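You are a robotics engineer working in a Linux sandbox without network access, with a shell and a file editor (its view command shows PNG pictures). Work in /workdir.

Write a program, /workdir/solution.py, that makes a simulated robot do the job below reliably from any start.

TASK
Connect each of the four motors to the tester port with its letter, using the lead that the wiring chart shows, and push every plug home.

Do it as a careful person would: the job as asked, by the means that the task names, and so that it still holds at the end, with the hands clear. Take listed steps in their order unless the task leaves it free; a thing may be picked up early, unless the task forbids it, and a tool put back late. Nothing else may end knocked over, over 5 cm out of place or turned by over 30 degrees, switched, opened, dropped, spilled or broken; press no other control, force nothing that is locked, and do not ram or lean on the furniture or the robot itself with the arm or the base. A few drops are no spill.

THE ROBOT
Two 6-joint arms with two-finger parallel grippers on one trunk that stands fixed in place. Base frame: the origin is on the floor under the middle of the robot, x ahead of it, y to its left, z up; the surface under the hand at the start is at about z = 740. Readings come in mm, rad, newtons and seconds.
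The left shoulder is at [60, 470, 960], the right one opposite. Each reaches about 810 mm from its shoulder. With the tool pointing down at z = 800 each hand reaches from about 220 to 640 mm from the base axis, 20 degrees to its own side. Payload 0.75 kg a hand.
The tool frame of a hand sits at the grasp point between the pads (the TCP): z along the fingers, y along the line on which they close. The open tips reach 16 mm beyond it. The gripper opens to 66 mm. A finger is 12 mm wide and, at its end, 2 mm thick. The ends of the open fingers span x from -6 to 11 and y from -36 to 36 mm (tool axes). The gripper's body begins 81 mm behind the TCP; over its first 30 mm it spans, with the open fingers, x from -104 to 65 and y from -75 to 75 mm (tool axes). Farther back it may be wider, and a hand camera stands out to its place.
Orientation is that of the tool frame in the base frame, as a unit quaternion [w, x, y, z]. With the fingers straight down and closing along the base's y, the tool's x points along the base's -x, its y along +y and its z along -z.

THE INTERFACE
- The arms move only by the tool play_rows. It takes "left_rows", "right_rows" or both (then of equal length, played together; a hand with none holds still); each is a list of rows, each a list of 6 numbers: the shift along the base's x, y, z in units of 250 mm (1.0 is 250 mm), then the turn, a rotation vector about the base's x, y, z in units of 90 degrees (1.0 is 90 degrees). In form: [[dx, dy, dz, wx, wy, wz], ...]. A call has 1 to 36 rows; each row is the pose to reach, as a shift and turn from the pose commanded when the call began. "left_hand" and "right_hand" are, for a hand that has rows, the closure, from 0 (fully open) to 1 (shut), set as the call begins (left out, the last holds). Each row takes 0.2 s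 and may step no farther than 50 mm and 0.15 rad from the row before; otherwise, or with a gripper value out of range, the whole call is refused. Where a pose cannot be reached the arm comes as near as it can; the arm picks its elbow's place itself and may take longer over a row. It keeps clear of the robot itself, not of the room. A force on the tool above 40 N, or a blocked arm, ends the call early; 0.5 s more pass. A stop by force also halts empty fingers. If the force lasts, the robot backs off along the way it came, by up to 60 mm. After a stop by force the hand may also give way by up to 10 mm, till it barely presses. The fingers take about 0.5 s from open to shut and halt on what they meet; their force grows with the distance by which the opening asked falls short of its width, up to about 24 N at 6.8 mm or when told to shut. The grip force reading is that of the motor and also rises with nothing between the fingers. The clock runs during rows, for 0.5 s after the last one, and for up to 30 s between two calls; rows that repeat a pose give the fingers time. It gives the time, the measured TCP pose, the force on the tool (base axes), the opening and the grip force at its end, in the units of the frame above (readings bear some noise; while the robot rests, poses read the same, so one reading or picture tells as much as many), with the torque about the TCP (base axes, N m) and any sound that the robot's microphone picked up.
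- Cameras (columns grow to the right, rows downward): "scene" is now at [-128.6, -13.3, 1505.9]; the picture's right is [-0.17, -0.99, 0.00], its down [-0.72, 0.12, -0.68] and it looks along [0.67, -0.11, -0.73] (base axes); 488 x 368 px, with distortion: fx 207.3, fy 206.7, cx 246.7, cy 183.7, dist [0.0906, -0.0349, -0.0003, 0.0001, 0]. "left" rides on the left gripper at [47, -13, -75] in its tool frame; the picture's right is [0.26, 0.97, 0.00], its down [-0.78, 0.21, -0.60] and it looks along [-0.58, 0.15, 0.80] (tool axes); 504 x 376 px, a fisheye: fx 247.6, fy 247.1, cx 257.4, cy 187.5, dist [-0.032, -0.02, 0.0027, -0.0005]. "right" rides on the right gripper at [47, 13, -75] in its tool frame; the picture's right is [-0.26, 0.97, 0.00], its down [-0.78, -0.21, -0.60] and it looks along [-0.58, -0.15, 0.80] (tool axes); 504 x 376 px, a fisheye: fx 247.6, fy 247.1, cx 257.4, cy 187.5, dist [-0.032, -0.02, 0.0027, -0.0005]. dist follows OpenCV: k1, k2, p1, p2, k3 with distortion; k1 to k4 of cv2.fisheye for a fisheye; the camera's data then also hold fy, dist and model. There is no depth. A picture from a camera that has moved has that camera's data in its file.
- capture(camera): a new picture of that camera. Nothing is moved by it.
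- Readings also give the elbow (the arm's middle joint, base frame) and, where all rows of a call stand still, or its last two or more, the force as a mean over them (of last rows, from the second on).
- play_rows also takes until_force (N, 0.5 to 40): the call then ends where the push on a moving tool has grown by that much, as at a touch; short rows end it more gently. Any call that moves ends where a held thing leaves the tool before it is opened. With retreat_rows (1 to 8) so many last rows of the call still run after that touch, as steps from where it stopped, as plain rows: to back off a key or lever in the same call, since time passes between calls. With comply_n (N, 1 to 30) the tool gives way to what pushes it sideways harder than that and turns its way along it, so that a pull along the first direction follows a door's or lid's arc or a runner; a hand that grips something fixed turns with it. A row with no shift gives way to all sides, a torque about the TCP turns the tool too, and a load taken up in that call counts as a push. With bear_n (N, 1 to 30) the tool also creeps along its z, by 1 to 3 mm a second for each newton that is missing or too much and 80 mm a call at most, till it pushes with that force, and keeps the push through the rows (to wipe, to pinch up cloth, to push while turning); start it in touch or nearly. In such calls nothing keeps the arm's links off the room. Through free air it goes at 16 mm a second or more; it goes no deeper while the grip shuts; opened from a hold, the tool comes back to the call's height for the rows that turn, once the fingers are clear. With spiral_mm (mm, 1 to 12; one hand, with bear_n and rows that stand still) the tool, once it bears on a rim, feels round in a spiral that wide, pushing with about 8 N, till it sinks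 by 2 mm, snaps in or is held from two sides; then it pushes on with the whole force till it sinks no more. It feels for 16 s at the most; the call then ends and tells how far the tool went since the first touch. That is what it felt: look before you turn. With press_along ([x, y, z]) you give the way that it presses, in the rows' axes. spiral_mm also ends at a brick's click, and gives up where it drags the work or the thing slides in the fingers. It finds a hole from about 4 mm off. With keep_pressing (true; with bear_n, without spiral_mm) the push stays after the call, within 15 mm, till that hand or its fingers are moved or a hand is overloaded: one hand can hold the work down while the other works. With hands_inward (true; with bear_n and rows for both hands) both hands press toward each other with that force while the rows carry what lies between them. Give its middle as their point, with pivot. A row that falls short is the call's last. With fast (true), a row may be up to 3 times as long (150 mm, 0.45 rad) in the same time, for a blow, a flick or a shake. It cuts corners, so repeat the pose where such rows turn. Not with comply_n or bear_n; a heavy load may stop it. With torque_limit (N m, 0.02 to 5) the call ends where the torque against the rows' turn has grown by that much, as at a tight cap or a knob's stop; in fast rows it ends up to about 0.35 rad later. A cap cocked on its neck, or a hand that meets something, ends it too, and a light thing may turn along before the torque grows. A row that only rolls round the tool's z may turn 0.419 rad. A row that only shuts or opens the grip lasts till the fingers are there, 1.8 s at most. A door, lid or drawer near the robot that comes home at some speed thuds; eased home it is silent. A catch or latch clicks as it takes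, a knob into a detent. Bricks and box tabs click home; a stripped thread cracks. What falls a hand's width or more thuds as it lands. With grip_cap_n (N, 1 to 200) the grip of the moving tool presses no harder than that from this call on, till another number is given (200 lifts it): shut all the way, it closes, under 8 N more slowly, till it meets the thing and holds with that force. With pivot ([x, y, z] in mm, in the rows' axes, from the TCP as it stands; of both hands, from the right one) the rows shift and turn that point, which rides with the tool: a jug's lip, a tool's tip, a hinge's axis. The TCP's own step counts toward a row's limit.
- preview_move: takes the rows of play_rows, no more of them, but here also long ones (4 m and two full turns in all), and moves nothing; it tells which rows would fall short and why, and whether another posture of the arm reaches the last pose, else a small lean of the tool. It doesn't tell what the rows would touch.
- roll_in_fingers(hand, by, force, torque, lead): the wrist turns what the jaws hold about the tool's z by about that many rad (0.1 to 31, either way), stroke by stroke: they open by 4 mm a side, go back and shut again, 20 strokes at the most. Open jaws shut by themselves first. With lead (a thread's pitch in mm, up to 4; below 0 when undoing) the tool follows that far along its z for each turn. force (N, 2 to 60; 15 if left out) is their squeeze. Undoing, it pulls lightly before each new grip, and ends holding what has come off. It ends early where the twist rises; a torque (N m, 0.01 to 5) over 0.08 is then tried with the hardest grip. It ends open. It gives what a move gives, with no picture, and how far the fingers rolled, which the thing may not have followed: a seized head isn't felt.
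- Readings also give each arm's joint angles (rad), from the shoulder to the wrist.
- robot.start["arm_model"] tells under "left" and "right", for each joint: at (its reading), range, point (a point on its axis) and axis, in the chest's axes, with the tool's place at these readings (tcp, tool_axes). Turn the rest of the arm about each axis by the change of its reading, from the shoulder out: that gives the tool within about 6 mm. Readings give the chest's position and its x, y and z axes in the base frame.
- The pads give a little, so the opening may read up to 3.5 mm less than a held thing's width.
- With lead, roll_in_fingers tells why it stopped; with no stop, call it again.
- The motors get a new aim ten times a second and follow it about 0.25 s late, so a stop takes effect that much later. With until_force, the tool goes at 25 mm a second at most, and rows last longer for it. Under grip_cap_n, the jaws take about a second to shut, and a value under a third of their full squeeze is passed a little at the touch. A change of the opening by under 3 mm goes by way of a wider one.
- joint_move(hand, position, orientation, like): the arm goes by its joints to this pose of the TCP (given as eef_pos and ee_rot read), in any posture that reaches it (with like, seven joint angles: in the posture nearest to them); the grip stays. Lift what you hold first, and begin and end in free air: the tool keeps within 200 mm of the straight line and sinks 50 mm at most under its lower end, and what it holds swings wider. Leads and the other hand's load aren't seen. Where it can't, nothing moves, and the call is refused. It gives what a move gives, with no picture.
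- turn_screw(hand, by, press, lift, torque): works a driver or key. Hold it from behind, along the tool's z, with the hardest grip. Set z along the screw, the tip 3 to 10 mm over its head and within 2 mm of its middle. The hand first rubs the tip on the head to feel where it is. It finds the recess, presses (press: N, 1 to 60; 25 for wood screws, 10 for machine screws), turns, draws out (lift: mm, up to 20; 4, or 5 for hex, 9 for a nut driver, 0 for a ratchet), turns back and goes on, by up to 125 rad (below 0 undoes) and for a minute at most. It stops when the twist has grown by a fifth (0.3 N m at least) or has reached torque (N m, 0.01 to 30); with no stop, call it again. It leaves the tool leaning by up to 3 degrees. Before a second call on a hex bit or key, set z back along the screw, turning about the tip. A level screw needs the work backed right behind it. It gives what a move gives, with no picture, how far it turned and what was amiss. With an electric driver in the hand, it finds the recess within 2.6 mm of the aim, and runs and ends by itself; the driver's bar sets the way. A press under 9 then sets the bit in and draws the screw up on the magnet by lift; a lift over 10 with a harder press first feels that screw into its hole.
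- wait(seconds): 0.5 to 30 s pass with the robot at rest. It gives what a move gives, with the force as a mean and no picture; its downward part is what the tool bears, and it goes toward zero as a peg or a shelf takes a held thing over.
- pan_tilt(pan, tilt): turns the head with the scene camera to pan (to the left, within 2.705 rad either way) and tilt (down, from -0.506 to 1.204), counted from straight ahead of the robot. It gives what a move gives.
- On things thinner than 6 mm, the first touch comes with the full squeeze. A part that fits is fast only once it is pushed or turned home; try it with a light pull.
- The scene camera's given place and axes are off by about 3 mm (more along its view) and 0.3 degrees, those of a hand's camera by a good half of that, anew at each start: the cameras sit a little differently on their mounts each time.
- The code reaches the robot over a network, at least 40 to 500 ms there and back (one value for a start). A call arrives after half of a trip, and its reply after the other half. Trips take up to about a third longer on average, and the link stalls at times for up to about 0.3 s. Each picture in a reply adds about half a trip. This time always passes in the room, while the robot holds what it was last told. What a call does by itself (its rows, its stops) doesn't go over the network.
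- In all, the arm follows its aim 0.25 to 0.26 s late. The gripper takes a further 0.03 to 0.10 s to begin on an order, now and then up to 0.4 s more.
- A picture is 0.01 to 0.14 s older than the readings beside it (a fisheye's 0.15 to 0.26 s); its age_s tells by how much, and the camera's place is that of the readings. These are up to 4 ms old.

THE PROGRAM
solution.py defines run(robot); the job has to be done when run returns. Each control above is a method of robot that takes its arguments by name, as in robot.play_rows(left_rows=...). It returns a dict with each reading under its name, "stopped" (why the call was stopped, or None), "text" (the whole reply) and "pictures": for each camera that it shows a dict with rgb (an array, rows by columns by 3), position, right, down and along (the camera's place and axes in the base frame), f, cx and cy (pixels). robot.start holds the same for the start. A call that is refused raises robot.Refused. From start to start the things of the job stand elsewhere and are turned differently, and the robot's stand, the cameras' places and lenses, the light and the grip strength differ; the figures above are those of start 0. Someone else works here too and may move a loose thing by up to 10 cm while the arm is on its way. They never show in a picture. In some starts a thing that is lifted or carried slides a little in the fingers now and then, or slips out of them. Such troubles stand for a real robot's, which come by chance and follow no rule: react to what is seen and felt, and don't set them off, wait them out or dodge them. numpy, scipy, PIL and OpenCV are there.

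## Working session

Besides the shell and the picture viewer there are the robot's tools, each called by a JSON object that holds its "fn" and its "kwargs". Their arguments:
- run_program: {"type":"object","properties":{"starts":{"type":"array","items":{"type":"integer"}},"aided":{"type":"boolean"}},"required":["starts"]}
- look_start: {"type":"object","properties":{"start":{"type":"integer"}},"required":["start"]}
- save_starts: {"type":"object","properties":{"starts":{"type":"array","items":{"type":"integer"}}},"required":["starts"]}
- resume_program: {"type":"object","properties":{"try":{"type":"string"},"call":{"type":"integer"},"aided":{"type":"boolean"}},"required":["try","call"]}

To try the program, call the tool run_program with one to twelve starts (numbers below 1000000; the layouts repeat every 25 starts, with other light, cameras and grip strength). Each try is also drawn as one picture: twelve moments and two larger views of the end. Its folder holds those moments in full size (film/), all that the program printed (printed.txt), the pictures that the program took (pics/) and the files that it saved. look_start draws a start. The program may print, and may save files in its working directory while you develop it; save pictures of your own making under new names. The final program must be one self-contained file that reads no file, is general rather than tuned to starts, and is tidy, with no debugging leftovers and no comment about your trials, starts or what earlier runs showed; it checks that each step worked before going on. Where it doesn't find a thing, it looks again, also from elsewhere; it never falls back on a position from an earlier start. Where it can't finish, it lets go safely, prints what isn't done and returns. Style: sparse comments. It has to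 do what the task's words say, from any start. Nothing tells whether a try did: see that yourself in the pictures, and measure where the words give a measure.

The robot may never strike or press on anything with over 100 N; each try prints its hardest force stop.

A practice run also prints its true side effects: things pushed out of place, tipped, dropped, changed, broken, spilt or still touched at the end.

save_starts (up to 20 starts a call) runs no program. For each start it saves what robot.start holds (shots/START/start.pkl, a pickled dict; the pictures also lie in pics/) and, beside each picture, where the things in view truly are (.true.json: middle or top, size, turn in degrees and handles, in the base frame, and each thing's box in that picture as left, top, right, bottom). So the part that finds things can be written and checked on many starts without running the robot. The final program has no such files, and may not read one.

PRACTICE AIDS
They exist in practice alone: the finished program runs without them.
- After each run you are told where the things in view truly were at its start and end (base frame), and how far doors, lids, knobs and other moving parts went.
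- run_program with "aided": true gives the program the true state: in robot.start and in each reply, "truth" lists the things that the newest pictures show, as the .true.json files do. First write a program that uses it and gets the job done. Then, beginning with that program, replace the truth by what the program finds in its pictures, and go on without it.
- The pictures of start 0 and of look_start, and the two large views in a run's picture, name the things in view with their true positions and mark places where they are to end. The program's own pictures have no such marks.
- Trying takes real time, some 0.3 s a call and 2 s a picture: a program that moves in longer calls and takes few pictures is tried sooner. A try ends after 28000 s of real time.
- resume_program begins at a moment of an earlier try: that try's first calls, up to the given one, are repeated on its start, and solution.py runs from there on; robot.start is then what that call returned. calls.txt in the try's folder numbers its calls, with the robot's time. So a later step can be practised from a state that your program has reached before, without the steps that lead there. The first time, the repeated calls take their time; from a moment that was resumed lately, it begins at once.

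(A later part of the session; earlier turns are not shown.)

View /workdir/v/m.png

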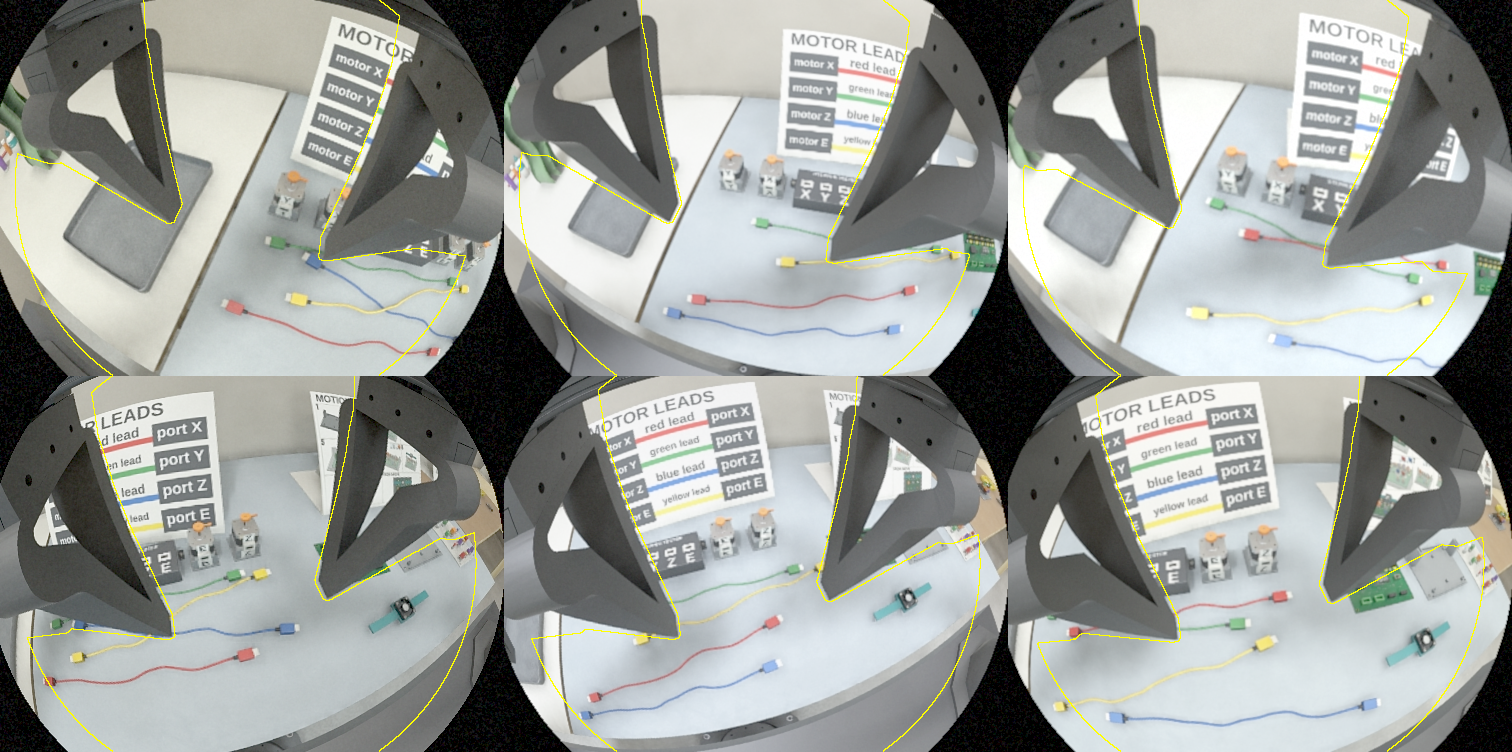

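```bash
cd /workdir && ls -la . src dev && cat src/a_geom.py src/b_view.py
```

```text
.:
total 84
drwxr-xr-x 10 agent agent  4096 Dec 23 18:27 .
drwxr-xr-x 22 root  root   4096 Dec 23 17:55 ..
drwxr-xr-x  2 agent agent  4096 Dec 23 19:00 __pycache__
drwxr-xr-x  2 agent agent  4096 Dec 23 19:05 dev
drwxr-xr-x  2 agent agent  4096 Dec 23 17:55 pics
drwxr-xr-x 17 agent agent  4096 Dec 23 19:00 runs
drwxr-xr-x 22 agent agent  4096 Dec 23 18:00 shots
-rw-r--r--  1 agent agent 38526 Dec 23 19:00 solution.py
drwxr-xr-x  2 agent agent  4096 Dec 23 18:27 src
drwxr-xr-x  3 agent agent  4096 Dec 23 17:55 start0
drwxr-xr-x  2 agent agent  4096 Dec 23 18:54 v

dev:
total 128
drwxr-xr-x  2 agent agent 4096 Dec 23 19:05 .
drwxr-xr-x 10 agent agent 4096 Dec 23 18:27 ..
-rw-r--r--  1 agent agent 3460 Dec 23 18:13 ba0.py
-rw-r--r--  1 agent agent 1585 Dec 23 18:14 ba1.py
-rw-r--r--  1 agent agent 2398 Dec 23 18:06 base.py
-rw-r--r--  1 agent agent 2930 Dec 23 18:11 cam.py
-rw-r--r--  1 agent agent 1695 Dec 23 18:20 col.py
-rw-r--r--  1 agent agent 2836 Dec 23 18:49 dbg.py
-rw-r--r--  1 agent agent 1273 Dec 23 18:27 e1.py
-rw-r--r--  1 agent agent 1093 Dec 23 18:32 e2.py
-rw-r--r--  1 agent agent 1243 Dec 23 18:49 e3.py
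-rw-r--r--  1 agent agent  970 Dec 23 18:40 e4.py
-rw-r--r--  1 agent agent 2459 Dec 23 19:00 e5.py
-rw-r--r--  1 agent agent   67 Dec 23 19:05 fm.py
-rw-r--r--  1 agent agent 1946 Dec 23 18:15 kin.py
-rw-r--r--  1 agent agent 1451 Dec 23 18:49 lib.py
-rwxr-xr-x  1 agent agent  233 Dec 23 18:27 mk.sh
-rw-r--r--  1 agent agent  939 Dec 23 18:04 mont.py
-rw-r--r--  1 agent agent 1349 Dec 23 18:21 off.py
-rw-r--r--  1 agent agent 1361 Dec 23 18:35 plot.py
-rw-r--r--  1 agent agent 6236 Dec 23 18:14 rig.py
-rw-r--r--  1 agent agent  638 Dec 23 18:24 t1.py
-rw-r--r--  1 agent agent  632 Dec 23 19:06 t10.py
-rw-r--r--  1 agent agent  719 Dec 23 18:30 t2.py
-rw-r--r--  1 agent agent 1138 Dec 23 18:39 t3.py
-rw-r--r--  1 agent agent  554 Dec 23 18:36 t4.py
-rw-r--r--  1 agent agent  697 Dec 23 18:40 t5.py
-rw-r--r--  1 agent agent 1402 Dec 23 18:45 t6.py
-rw-r--r--  1 agent agent  921 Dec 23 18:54 t7.py
-rw-r--r--  1 agent agent  604 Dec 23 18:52 t8.py
-rw-r--r--  1 agent agent 2239 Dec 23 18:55 t9.py

src:
total 48
drwxr-xr-x  2 agent agent  4096 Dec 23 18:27 .
drwxr-xr-x 10 agent agent  4096 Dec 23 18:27 ..
-rw-r--r--  1 agent agent  2443 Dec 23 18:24 a_geom.py
-rw-r--r--  1 agent agent  6435 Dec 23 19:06 b_view.py
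-rw-r--r--  1 agent agent  6638 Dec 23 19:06 c_rig.py
-rw-r--r--  1 agent agent  8072 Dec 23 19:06 d_plug.py
-rw-r--r--  1 agent agent 12050 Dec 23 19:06 e_arm.py
"""Connects each motor to the tester port with its letter, by the lead that the chart shows."""
import cv2
import numpy as np
from scipy.optimize import least_squares
from scipy.spatial.transform import Rotation

X, Y, Z = np.eye(3)
DEG = np.pi / 180
TABLE = 740.0


def unit(v):
    return np.asarray(v, float) / (np.linalg.norm(v) + 1e-12)


def norm(v):
    return float(np.linalg.norm(v))


def skew(v):
    return np.array([[0, -v[2], v[1]], [v[2], 0, -v[0]], [-v[1], v[0], 0]])


def rot(vector):
    return cv2.Rodrigues(np.asarray(vector, float))[0]


def rotvec(R):
    return Rotation.from_matrix(R).as_rotvec()


def squared_up(R):
    u, _, vt = np.linalg.svd(R)
    return u @ vt


def angle_about(axis, a, b):
    return np.arctan2(axis @ skew(a) @ b, a @ b - (a @ axis) * (b @ axis))


def corners(low, high):
    return np.array([[x, y, z] for x in (low[0], high[0]) for y in (low[1], high[1])
                     for z in (low[2], high[2])], float)


class Pose:
    def __init__(self, p, R=np.eye(3)):
        self.p, self.R = np.array(p, float), np.array(R, float)

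    def __matmul__(self, other):
        return Pose(self.p + self.R @ other.p, self.R @ other.R)

    def __call__(self, points):
        return np.asarray(points, float) @ self.R.T + self.p

    def inv(self):
        return Pose(-self.p @ self.R, self.R.T)

    def shifted(self, d):
        return Pose(self.p + d, self.R)

    def nudged(self, twist):
        return Pose(self.p + twist[:3], rot(twist[3:]) @ self.R)

    def minus(self, other):
        return np.r_[self.p - other.p, rotvec(self.R @ other.R.T)]


def robust_fit(residuals, start, covariance, scale=2.0):
    """Fits parameters with a zero-mean prior to outlier-ridden rows of residuals."""
    white = np.linalg.inv(np.linalg.cholesky(covariance))
    step = 1e-3 * np.sqrt(np.diag(covariance))
    x = np.array(start, float)
    for _ in range(6):
        r = residuals(x)
        size = np.linalg.norm(r, axis=1, keepdims=True)
        weight = 1 / np.sqrt(1 + (size / max(scale, 1.5 * np.median(size))) ** 2)
        J = np.array([((residuals(x + d) - r) * weight).ravel() for d in np.diag(step)]).T / step
        information = J.T @ J + white.T @ white
        change = np.linalg.solve(information, J.T @ (r * weight).ravel() + white.T @ white @ x)
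        x -= change
        if change @ information @ change < 0.01:
            break
    return x, np.linalg.inv(information)


# Hue (degrees) and saturation of each lead, with the bench mat taken as grey.
COLOURS = {'red': (2, 0.58), 'yellow': (46, 0.6), 'green': (119, 0.36), 'blue': (221, 0.42)}
CHROMA = np.array([[1, -0.5, -0.5], [0, 0.866, -0.866]], np.float32)


class View:
    """A picture, its lens and the best estimate of the camera's pose."""
    ray_tables = {}

    def __init__(self, picture):
        self.rgb = np.asarray(picture['rgb'], np.float32)
        self.grey = self.rgb.mean(2)
        self.size = np.array(self.grey.shape[::-1])
        self.f = np.array([picture['f'], picture.get('fy', picture['f'])])
        self.c = np.array([picture['cx'], picture['cy']])
        self.k = np.array(picture['dist'], float)
        self.fisheye = picture['model'] == 'fisheye'
        axes = np.array([picture['right'], picture['down'], picture['along']], float)
        self.read = self.pose = Pose(picture['position'], squared_up(axes.T))
        lens = (*self.f, *self.c, *self.k)
        if lens not in self.ray_tables:
            self.ray_tables[lens] = self.unproject(np.dstack(np.meshgrid(*map(np.arange, self.size))))
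        self.rays = self.ray_tables[lens]
        self.open = self.clear = self.rays[..., 2] > (0.56 if self.fisheye else 0)
        self.white = np.full(3, 170, np.float32)
        self.maps = {}

    def pixels(self, P):
        k = self.k
        if self.fisheye:
            r = np.maximum(np.hypot(P[..., 0], P[..., 1]), 1e-9)
            t = np.arctan2(r, P[..., 2])
            gain = t / r * np.polyval([*k[::-1], 1], np.minimum(t, 1.4) ** 2)
            return P[..., :2] * gain[..., None] * self.f + self.c
        m = P[..., :2] / np.maximum(P[..., 2:], 1e-6)
        r2 = np.minimum((m * m).sum(-1, keepdims=True), 2.5)
        tangential = 2 * m * (m @ k[3:1:-1])[..., None] + r2 * k[3:1:-1]
        return (m * np.polyval([k[4], k[1], k[0], 1], r2) + tangential) * self.f + self.c

    def unproject(self, uv):
        m = (uv - self.c) / self.f
        for _ in range(20):
            t = np.linalg.norm(m, axis=-1, keepdims=True) + 1e-9
            t_ray = t if self.fisheye else np.arctan(t)
            ray = np.concatenate([m / t * np.sin(t_ray), np.cos(t_ray)], -1)
            m = m + 0.8 * (uv - self.pixels(ray)) / self.f
        return ray

    def project(self, points, pose=None):
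        pose = pose or self.pose
        return self.pixels((np.asarray(points, float) - pose.p) @ pose.R)

    def on_level(self, uv, z):
        d = self.pose.R @ self.unproject(np.asarray(uv, float))
        return self.pose.p + d * (z - self.pose.p[2]) / min(d[2], -1e-3)

    def sample(self, image, uv):
        maps = np.asarray(uv, np.float32)
        flat = maps.reshape(-1, maps.shape[-2] if maps.ndim > 2 else 1, 2)
        out = cv2.remap(np.asarray(image, np.float32), flat, None, cv2.INTER_LINEAR)
        return out.reshape(maps.shape[:-1] + image.shape[2:])

    def sees(self, points):
        return self.sample(self.clear, self.project(points)) > 0.99

    def balance(self, points):
        """Takes the white balance from those points of the mat that are in view."""
        values = self.sample(self.rgb, self.project(points))[self.sees(points)]
        values = values[values.max(1) < 252]
        if len(values) > 60:
            light = values.sum(1)
            self.white = np.median(values[light >= np.percentile(light, 40)], 0)
            self.maps = {}
        return len(values) > 60

    def tint(self, colour):
        """Linear in the pixel values, so blur does not shift its edges."""
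        hue = COLOURS[colour][0] * DEG
        return (self.rgb / self.white) @ (np.float32([np.cos(hue), np.sin(hue)]) @ CHROMA)

    def share(self, colour):
        """How much of each pixel has this colour, from 0 to 1."""
        if colour not in self.maps:
            n = cv2.GaussianBlur(self.rgb, (0, 0), 0.7) / self.white
            chroma = n @ CHROMA.T
            hue, saturation = COLOURS[colour]
            off = (np.arctan2(chroma[..., 1], chroma[..., 0]) / DEG - hue + 180) % 360 - 180
            strength = np.linalg.norm(chroma, axis=2) / (n.max(2) + 0.15) / saturation
            gate = np.exp(-(off / (13 if colour in ('red', 'yellow') else 28)) ** 4)
            self.maps[colour] = (np.clip((strength - 0.15) / 0.7, 0, 1) * gate).astype(np.float32)
        return self.maps[colour]

    def silhouette(self, solids, grow=0, pose=None):
        """The pixels that convex solids, each given by its corners, cover."""
        mask = np.zeros(self.grey.shape, np.uint8)
        for points in solids:
            hull = cv2.convexHull(np.int32(np.clip(self.project(points, pose), -3000, 3000) * 8))
            cv2.fillConvexPoly(mask, hull, 1, shift=3)
            if grow:
                cv2.polylines(mask, [hull], True, 1, 2 * grow, shift=3)
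        return mask > 0

    def hide(self, solids, grow=3):
        self.clear = self.clear & ~self.silhouette(solids, grow)


def correlate(image, template, mask):
    """Normalised correlation of a masked template at every place in the image."""
    def slide(a, b):
        return cv2.matchTemplate(a, b.astype(np.float32), cv2.TM_CCORR)
    count = mask.sum()
    centred = (template - template[mask].mean()) * mask
    spread = np.maximum(slide(image * image, mask) - slide(image, mask) ** 2 / count, 0)
    return slide(image, centred) / np.sqrt((spread + 16 * count) * ((centred ** 2).sum() + 1e-6))


def summit(scores, least):
    """The best place in a map of scores, to a fraction of a pixel from its middle, and its score."""
    i, j = np.unravel_index(scores.argmax(), scores.shape)
    n = scores[max(i - 1, 0):i + 2, max(j - 1, 0):j + 2]
    if scores[i, j] < least or n.shape != (3, 3):
        return None
    mixed = (n[0, 0] + n[2, 2] - n[0, 2] - n[2, 0]) / 4
    curve = np.array([[n[1] @ [1, -2, 1], mixed], [mixed, n[:, 1] @ [1, -2, 1]]])
    if np.linalg.eigvalsh(curve)[1] > -0.003:
        return None
    offset = np.linalg.solve(curve, [(n[1, 0] - n[1, 2]) / 2, (n[0, 1] - n[2, 1]) / 2])
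    return np.array([j, i]) - len(scores) // 2 + np.clip(offset, -1, 1), scores[i, j]


def cut(image, low, high):
    """The part of an image between two corners, black beyond its border."""
    shift = np.float32([[1, 0, -low[0]], [0, 1, -low[1]]])
    size = tuple(int(v) for v in np.subtract(high, low))
    return cv2.warpAffine(np.asarray(image, np.float32), shift, size, flags=cv2.INTER_NEAREST)
```

```bash
cd /workdir && cat src/c_rig.py src/d_plug.py
```

```text
# The test rig, measured from the middle of the row of ports at bench level.
PORT_Y, PORT_Z = (57.0, 19.0, -19.0, -57.0), 35.0
MOTOR_Y, SOCKET_X, SOCKET_Z = (210.2, 128.0, -128.0, -210.2), -27.3, 37.9
LABEL_X, FLAG_Z = -21.4, 90.0
LETTERS = 'XYZE'
GLYPHS = {
    'X': [(25, -50), (0, -10), (-25, -50), (-47, -50), (-13, 3), (-44, 50), (-22, 50), (0, 15),
          (22, 50), (44, 50), (14, 3), (47, -50)],
    'Y': [(10, -9), (10, -50), (-10, -50), (-10, -9), (-46, 50), (-24, 50), (0, 8), (24, 50), (46, 50)],
    'Z': [(40, -50), (-40, -50), (-40, -35), (14, 34), (-35, 34), (-35, 50), (37, 50), (37, 35),
          (-17, -34), (40, -34)],
    'E': [(-39, -50), (-39, 50), (40, 50), (40, 34), (-18, 34), (-18, 9), (36, 9), (36, -8),
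          (-18, -8), (-18, -34), (43, -34), (43, -50)]}
TEXELS = 8


def rectangle(width, height):
    return np.array([(-width, -height), (width, -height), (width, height), (-width, height)]) / 2


def pattern(ground, *outlines):
    """A texture, 40 mm square, whose shade flips inside each of the nested outlines."""
    side = 40 * TEXELS + 1
    image = np.full((4 * side, 4 * side), 255 * ground, np.uint8)
    for i, outline in enumerate(outlines):
        cv2.fillPoly(image, [np.int32((outline + 20) * TEXELS * 4 + 2)], 255 * ((ground + i + 1) % 2))
    return cv2.resize(image, (side, side), interpolation=cv2.INTER_AREA).astype(np.float32) / 255


def glyph(letter, width, height):
    return np.array(GLYPHS[letter]) * [width / 100, height / 100]


class Mark:
    """A flat light-and-dark pattern on the rig."""

    def __init__(self, kind, index, pose, size, texture):
        self.kind, self.index, self.pose, self.size, self.texture = kind, index, pose, size, texture

    def expect(self, view):
        """Where and how the mark should appear: box corners, picture and mask."""
        eye = self.pose.inv() @ view.pose
        if eye.p[2] < 0.2 * norm(eye.p) or -eye.p @ eye.R[:, 2] < 0.5 * norm(eye.p):
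            return None
        uv = view.project(self.pose(np.c_[rectangle(*self.size), np.zeros(4)]))
        low = np.maximum(uv.min(0).astype(int) - 3, 0)
        high = np.minimum(uv.max(0).astype(int) + 5, view.size)
        if min(high - low) < 10:
            return None
        box = np.s_[low[1]:high[1], low[0]:high[0]]
        d = view.rays[box] @ eye.R.T
        slope = (d[..., :2] / np.maximum(-d[..., 2:], 1e-3)).astype(np.float32)
        place = (eye.p[:2] + slope * eye.p[2]).astype(np.float32)
        fine = (cv2.resize(place, None, fx=4, fy=4) + 20) * TEXELS
        image = cv2.remap(self.texture, fine, None, cv2.INTER_LINEAR, borderMode=cv2.BORDER_REPLICATE)
        image = cv2.GaussianBlur(cv2.resize(image, place.shape[1::-1], interpolation=cv2.INTER_AREA), (0, 0), 1)
        mask = (np.abs(place) < np.array(self.size) / 2).all(2)
        if self.kind == 'foot label':
            mask &= place[..., 1] - 6 * slope[..., 1] < 12
        whole = mask.sum()
        mask &= view.clear[box]
        if mask.sum() < max(40, 0.5 * whole) or image[mask].std() < 0.15:
            return None
        return low, high, image, mask

    def scores(self, view, reach):
        expected = self.expect(view)
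        if expected is None:
            return None
        low, high, image, mask = expected
        return correlate(cut(view.grey, low - reach, high + reach), image, mask)

    def spot(self, view, reach, least):
        """The mark's middle in the picture and its uncertainty, or None."""
        scores = self.scores(view, reach)
        best = None if scores is None else summit(scores, least)
        return best and (view.project(self.pose.p) + best[0], 0.15 + 4 * (1 - best[1]))


class Rig:
    LEVEL = np.array([-Y, X, Z]).T
    UPRIGHT = np.array([-Y, Z, -X]).T

    def __init__(self, pose):
        self.pose = pose
        self.letters = {}
        hole = rectangle(13.8, 6.8)
        port, socket = pattern(0, rectangle(23, 17), hole), pattern(1, hole)
        self.marks = []
        for i in range(4):
            self.add('port', i, (0, PORT_Y[i], PORT_Z), self.LEVEL, (30, 24), port)
            self.add('socket', i, (SOCKET_X, MOTOR_Y[i], SOCKET_Z), self.UPRIGHT, (20.5, 14.5), socket)
        self.mat = pose([(x, y, 0) for x in range(-300, -45, 8) for y in range(-330, 290, 8)])

    def add(self, kind, index, place, axes, size, texture):
        self.marks.append(Mark(kind, index, self.pose @ Pose(place, axes), size, texture))

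    def lettering(self, site, letter):
        """The marks that this letter would make at a port or a motor."""
        kind, i = site
        if kind == 'port':
            specs = [('port letter', (-25.4, PORT_Y[i], PORT_Z), self.LEVEL, (28, 24), 0, (19.6, 20))]
        else:
            specs = [('head label', (LABEL_X, MOTOR_Y[i], 57), self.UPRIGHT, (18.5, 17), 1, (13.5, 14.2)),
                     ('foot label', (LABEL_X, MOTOR_Y[i], 16), self.UPRIGHT, (23, 18), 1, (14.5, 15.2))]
        return [Mark(name, i, self.pose @ Pose(place, axes), size, pattern(ground, glyph(letter, *type_size)))
                for name, place, axes, size, ground, type_size in specs]

    def name(self, site, letter):
        self.letters[site] = letter
        self.marks += self.lettering(site, letter)

    def mouth(self, site):
        """A socket's mouth, with the axes of a plug in it: along, across, and its top."""
        kind, i = site
        if kind == 'port':
            return self.pose @ Pose((0, PORT_Y[i], PORT_Z), np.array([-Z, -Y, -X]).T)
        return self.pose @ Pose((SOCKET_X, MOTOR_Y[i], SOCKET_Z))

    def search(self, view, reach, rolls):
        """Matches all marks together, for a camera whose pose is only roughly known."""
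        start, best = view.pose, (0, [])
        for roll in rolls:
            view.pose = start @ Pose((0, 0, 0), rot(Z * roll * DEG))
            maps = [(m, np.maximum(s, 0) ** 3) for m in self.marks if (s := m.scores(view, reach)) is not None]
            if not maps:
                continue
            total = cv2.GaussianBlur(sum(cv2.dilate(s, np.ones((5, 5))) for _, s in maps), (0, 0), 1)
            if total.max() > best[0]:
                low = np.array(cv2.minMaxLoc(total)[3]) - 4
                peaks = [(m, cv2.minMaxLoc(cut(s, low, low + 9))) for m, s in maps]
                best = total.max(), [(m, view.project(m.pose.p) + low + peak[3] - reach, 1.5)
                                     for m, peak in peaks if peak[1] > 0.65 ** 3]
        view.pose = start
        return best[1]

    def sightings(self, view, reach, least):
        return [(m, *seen) for m in self.marks if (seen := m.spot(view, reach, least))]


# A plug's axes: x toward its nose, y across its width, z through its thickness.
BODY_LOW, BODY_HIGH, ROUNDING = np.array([-16.0, -8.1, -5.65]), np.array([7.0, 8.1, 5.65]), 0.5
NOSE_LOW, NOSE_HIGH = np.array([7.0, -6.2, -2.8]), np.array([15.0, 6.2, 2.8])
BOOT_LOW, BOOT_HIGH = np.array([-23.5, -3.0, -3.0]), np.array([-16.0, 3.0, 3.0])
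BODY = corners(BODY_LOW, BODY_HIGH)
NOSE, BOOT = corners(NOSE_LOW, NOSE_HIGH), corners(BOOT_LOW, BOOT_HIGH)
STUB = corners((-36, -1.6, -2.6), (-24, 1.6, 0.6))
SEATED, TOUCHING = Pose(-8.0 * X), Pose(-15.0 * X)


def lying(place, heading, on_edge=False):
    R = rot(Z * heading) @ rot(X * np.pi / 2 * on_edge)
    return Pose((place[0], place[1], TABLE + (8.5 if on_edge else 6.0)), R)


def crosses(eye, points, low, high):
    """Whether the sight lines from the eye to the points pass through a box."""
    d = points - eye + 1e-9
    a, b = (low - eye) / d, (high - eye) / d
    enter, leave = np.minimum(a, b).max(-1), np.maximum(a, b).min(-1)
    return (enter < leave) & (enter < 1) & (leave > 0)


def sketch(view, pose, low, high):
    """Blurred silhouettes of a plug's body, lead, nose and boot in a box of the picture."""
    size = tuple(int(v) for v in high - low)
    labels = np.zeros((size[1] * 3, size[0] * 3), np.uint8)
    parts = sorted(enumerate((BODY, STUB, NOSE, BOOT), 1),
                   key=lambda part: -norm(pose(part[1].mean(0)) - view.pose.p))
    for label, points in parts:
        uv = (view.project(pose(points)) - low) * 3 + 1
        cv2.fillConvexPoly(labels, cv2.convexHull(np.int32(np.clip(uv, -3000, 3000) * 8)), label, shift=3)
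    layers = np.dstack([labels == i for i in (1, 2, 3, 4)]).astype(np.float32)
    return cv2.GaussianBlur(cv2.resize(layers, size, interpolation=cv2.INTER_AREA), (0, 0), 1.1)


def match_plug(view, colour, pose, slack):
    """Slides a plug of this pose by up to slack mm over the picture: best score and shift."""
    scale = view.f[0] / norm(pose.p - view.pose.p)
    uv = view.project(pose(np.vstack([NOSE, BODY, STUB])))
    rim, reach = int(2 + 4 * scale), int(1 + slack * scale)
    low, high = uv.min(0).astype(int) - rim - 1, uv.max(0).astype(int) + rim + 3
    if max(high - low) > 350:
        return 0.0, np.zeros(2)
    shrink = max(1, int(scale))
    layers = sketch(view, pose, low, high)
    solid = np.uint8(layers[..., [0, 2, 3]].sum(2) > 0.3)
    window = np.maximum(cv2.dilate(solid, np.ones((2 * rim + 1,) * 2)), layers[..., 1] > 0.1)
    shape = layers[..., 0] + 0.8 * layers[..., 1]
    seen, share, light = (cut(image, low - reach, high + reach) for image in
                          (view.clear, view.share(colour), view.rgb.min(2) / view.white.min()))

    def slide(image, kernel):
        return cv2.matchTemplate(image[::shrink, ::shrink], np.float32(kernel[::shrink, ::shrink]), cv2.TM_CCORR)
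    share, area = share * seen, (shape[::shrink, ::shrink] ** 2).sum()
    expected = 0.8 * slide(seen, shape ** 2) + 0.2 * area
    score = 2 * slide(share, shape) / (expected + slide(share * share, window) + 1e-6)
    nose, boot = ((slide(np.minimum(light, 1.3) * seen, layers[..., i]) + 1.5) / (slide(seen, layers[..., i]) + 2)
                  for i in (2, 3))
    score *= 0.85 + 0.15 * np.clip(1.5 * (nose - boot), -1, 1)
    _, best, _, at = cv2.minMaxLoc(score)
    return best, np.array(at) * shrink - reach


def find_plugs(view, colour, low, high, edgewise=False):
    """Plugs of a colour that lie on the bench within a rectangle: (score, pose), best first."""
    pitch = 2.0
    xs, ys = (np.arange(a - 30, b + 30, pitch) for a, b in zip(low, high))
    grid = np.dstack([*np.meshgrid(xs, ys), np.full((len(ys), len(xs)), TABLE + 7)])
    top = view.sample(view.share(colour) * view.clear, view.project(grid))
    blob = cv2.GaussianBlur(top, (0, 0), 5 / pitch) - cv2.GaussianBlur(top, (0, 0), 22 / pitch)
    blob *= (grid[..., :2] >= low).all(2) & (grid[..., :2] <= high).all(2)
    peaks = np.argwhere((blob == cv2.dilate(blob, np.ones((11, 11)))) & (blob > 0.16))
    found = []
    for i, j in sorted(peaks, key=lambda at: -blob[tuple(at)])[:5]:
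        def trial(place, heading, on_edge, slack):
            pose = lying(place, heading, on_edge) @ Pose(4.5 * X)
            score, shift = match_plug(view, colour, pose, slack)
            middle = pose(-4.5 * X)
            return score, view.on_level(view.project(middle) + shift, middle[2]), heading, on_edge
        best = max((trial(grid[i, j], h * DEG, False, 9) for h in range(0, 360, 15)), key=lambda t: t[0])
        score, place, heading, on_edge = max(
            (trial(best[1], best[2] + h * DEG, e, 4) for h in range(-12, 13, 4) for e in range(1 + edgewise)),
            key=lambda t: t[0])
        pose = lying(place, heading, on_edge) @ Pose(4.5 * X)
        found.append((score, pose))
    found.sort(key=lambda f: -f[0])
    return [f for n, f in enumerate(found) if all(norm(f[1].p - g[1].p) > 16 for g in found[:n])]


def outline(eye):
    """Points on the outline of a plug's body as seen from the eye, and their outward normals."""
    low, high = BODY_LOW + ROUNDING, BODY_HIGH - ROUNDING
    points, normals = [], []
    for k in range(3):
        i, j = (k + 1) % 3, (k + 2) % 3
        for a, sa in ((low[i], -1), (high[i], 1)):
            for b, sb in ((low[j], -1), (high[j], 1)):
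                if (sa * (eye[i] - a) > 0) != (sb * (eye[j] - b) > 0):
                    p = np.zeros((int(high[k] - low[k]) - 1, 3))
                    p[:, i], p[:, j], p[:, k] = a, b, np.linspace(low[k] + 1, high[k] - 1, len(p))
                    n = unit(np.cross(np.eye(3)[k], p[0] - eye))
                    n *= np.sign(n[i] * sa + n[j] * sb)
                    points.append(p + ROUNDING * n)
                    normals.append(np.tile(n, (len(p), 1)))
    points, normals = np.vstack(points), np.vstack(normals)
    hidden = (crosses(eye, points, NOSE_LOW - [-1, 1, 1], NOSE_HIGH + 1)
              | crosses(eye, points, BOOT_LOW - [15, 1, 1], BOOT_HIGH + [-1, 1, 1]))
    return points[~hidden], normals[~hidden]


def fit_plug(view, colour, prior, spread, start=None, reaches=(7, 4, 3)):
    """Fits a plug's outline; spread is the prior's uncertainty in the plug's axes (mm, degrees).

    Returns the pose and the length of outline, in mm, that agrees with it."""
    tint, share = view.tint(colour), view.share(colour)
    covariance = np.diag(np.r_[spread[:3], np.multiply(spread[3:], DEG)] ** 2)
    x = (prior.inv() @ (start or prior)).minus(Pose((0, 0, 0)))

    def placed(x):
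        return prior @ Pose(x[:3], rot(x[3:]))
    for reach in reaches:
        pose = placed(x)
        points, normals = outline(pose.inv()(view.pose.p))
        uv = view.project(pose(points))
        out = view.project(pose(points + 0.3 * normals)) - uv
        out /= np.linalg.norm(out, axis=1, keepdims=True)
        steps = np.arange(-reach - 2, reach + 2.1, 0.5)
        line = uv[:, None] + steps[:, None] * out[:, None]
        side = out[:, None, ::-1] * [1, -1]
        profile = sum(view.sample(tint, line + s * side) for s in (-1, 0, 1)) / 3
        drop = cv2.GaussianBlur(profile[:, :-4] - profile[:, 4:], (5, 1), 1.2)
        member = view.sample(share, line)
        leaves = cv2.dilate(member[:, :-4] - member[:, 4:], np.ones((1, 7))) > 0.2
        at = np.clip((drop * leaves).argmax(1), 1, drop.shape[1] - 2)
        row = np.arange(len(at))
        a, b, c = (drop[row, at + d] for d in (-1, 0, 1))
        good = (b > 0.03) & (b >= a) & (b >= c) & leaves[row, at]
        for d in (-3, 3):
            good &= view.sample(view.open, line[row, at + 2] + d * out) > 0.99
        if good.sum() < 12:
            return pose, 0
        edge = uv + out * (steps[at + 2] + 0.25 * (a - c) / np.minimum(a - 2 * b + c, -1e-6))[:, None]
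        points, edge, out = points[good], edge[good], out[good]

        def misses(x):
            return ((view.project(placed(x)(points)) - edge) * out).sum(1, keepdims=True) / 0.6
        x, _ = robust_fit(misses, x, covariance, 1.0)
    return placed(x), int((np.abs(misses(x)) < 1.5).sum())
```

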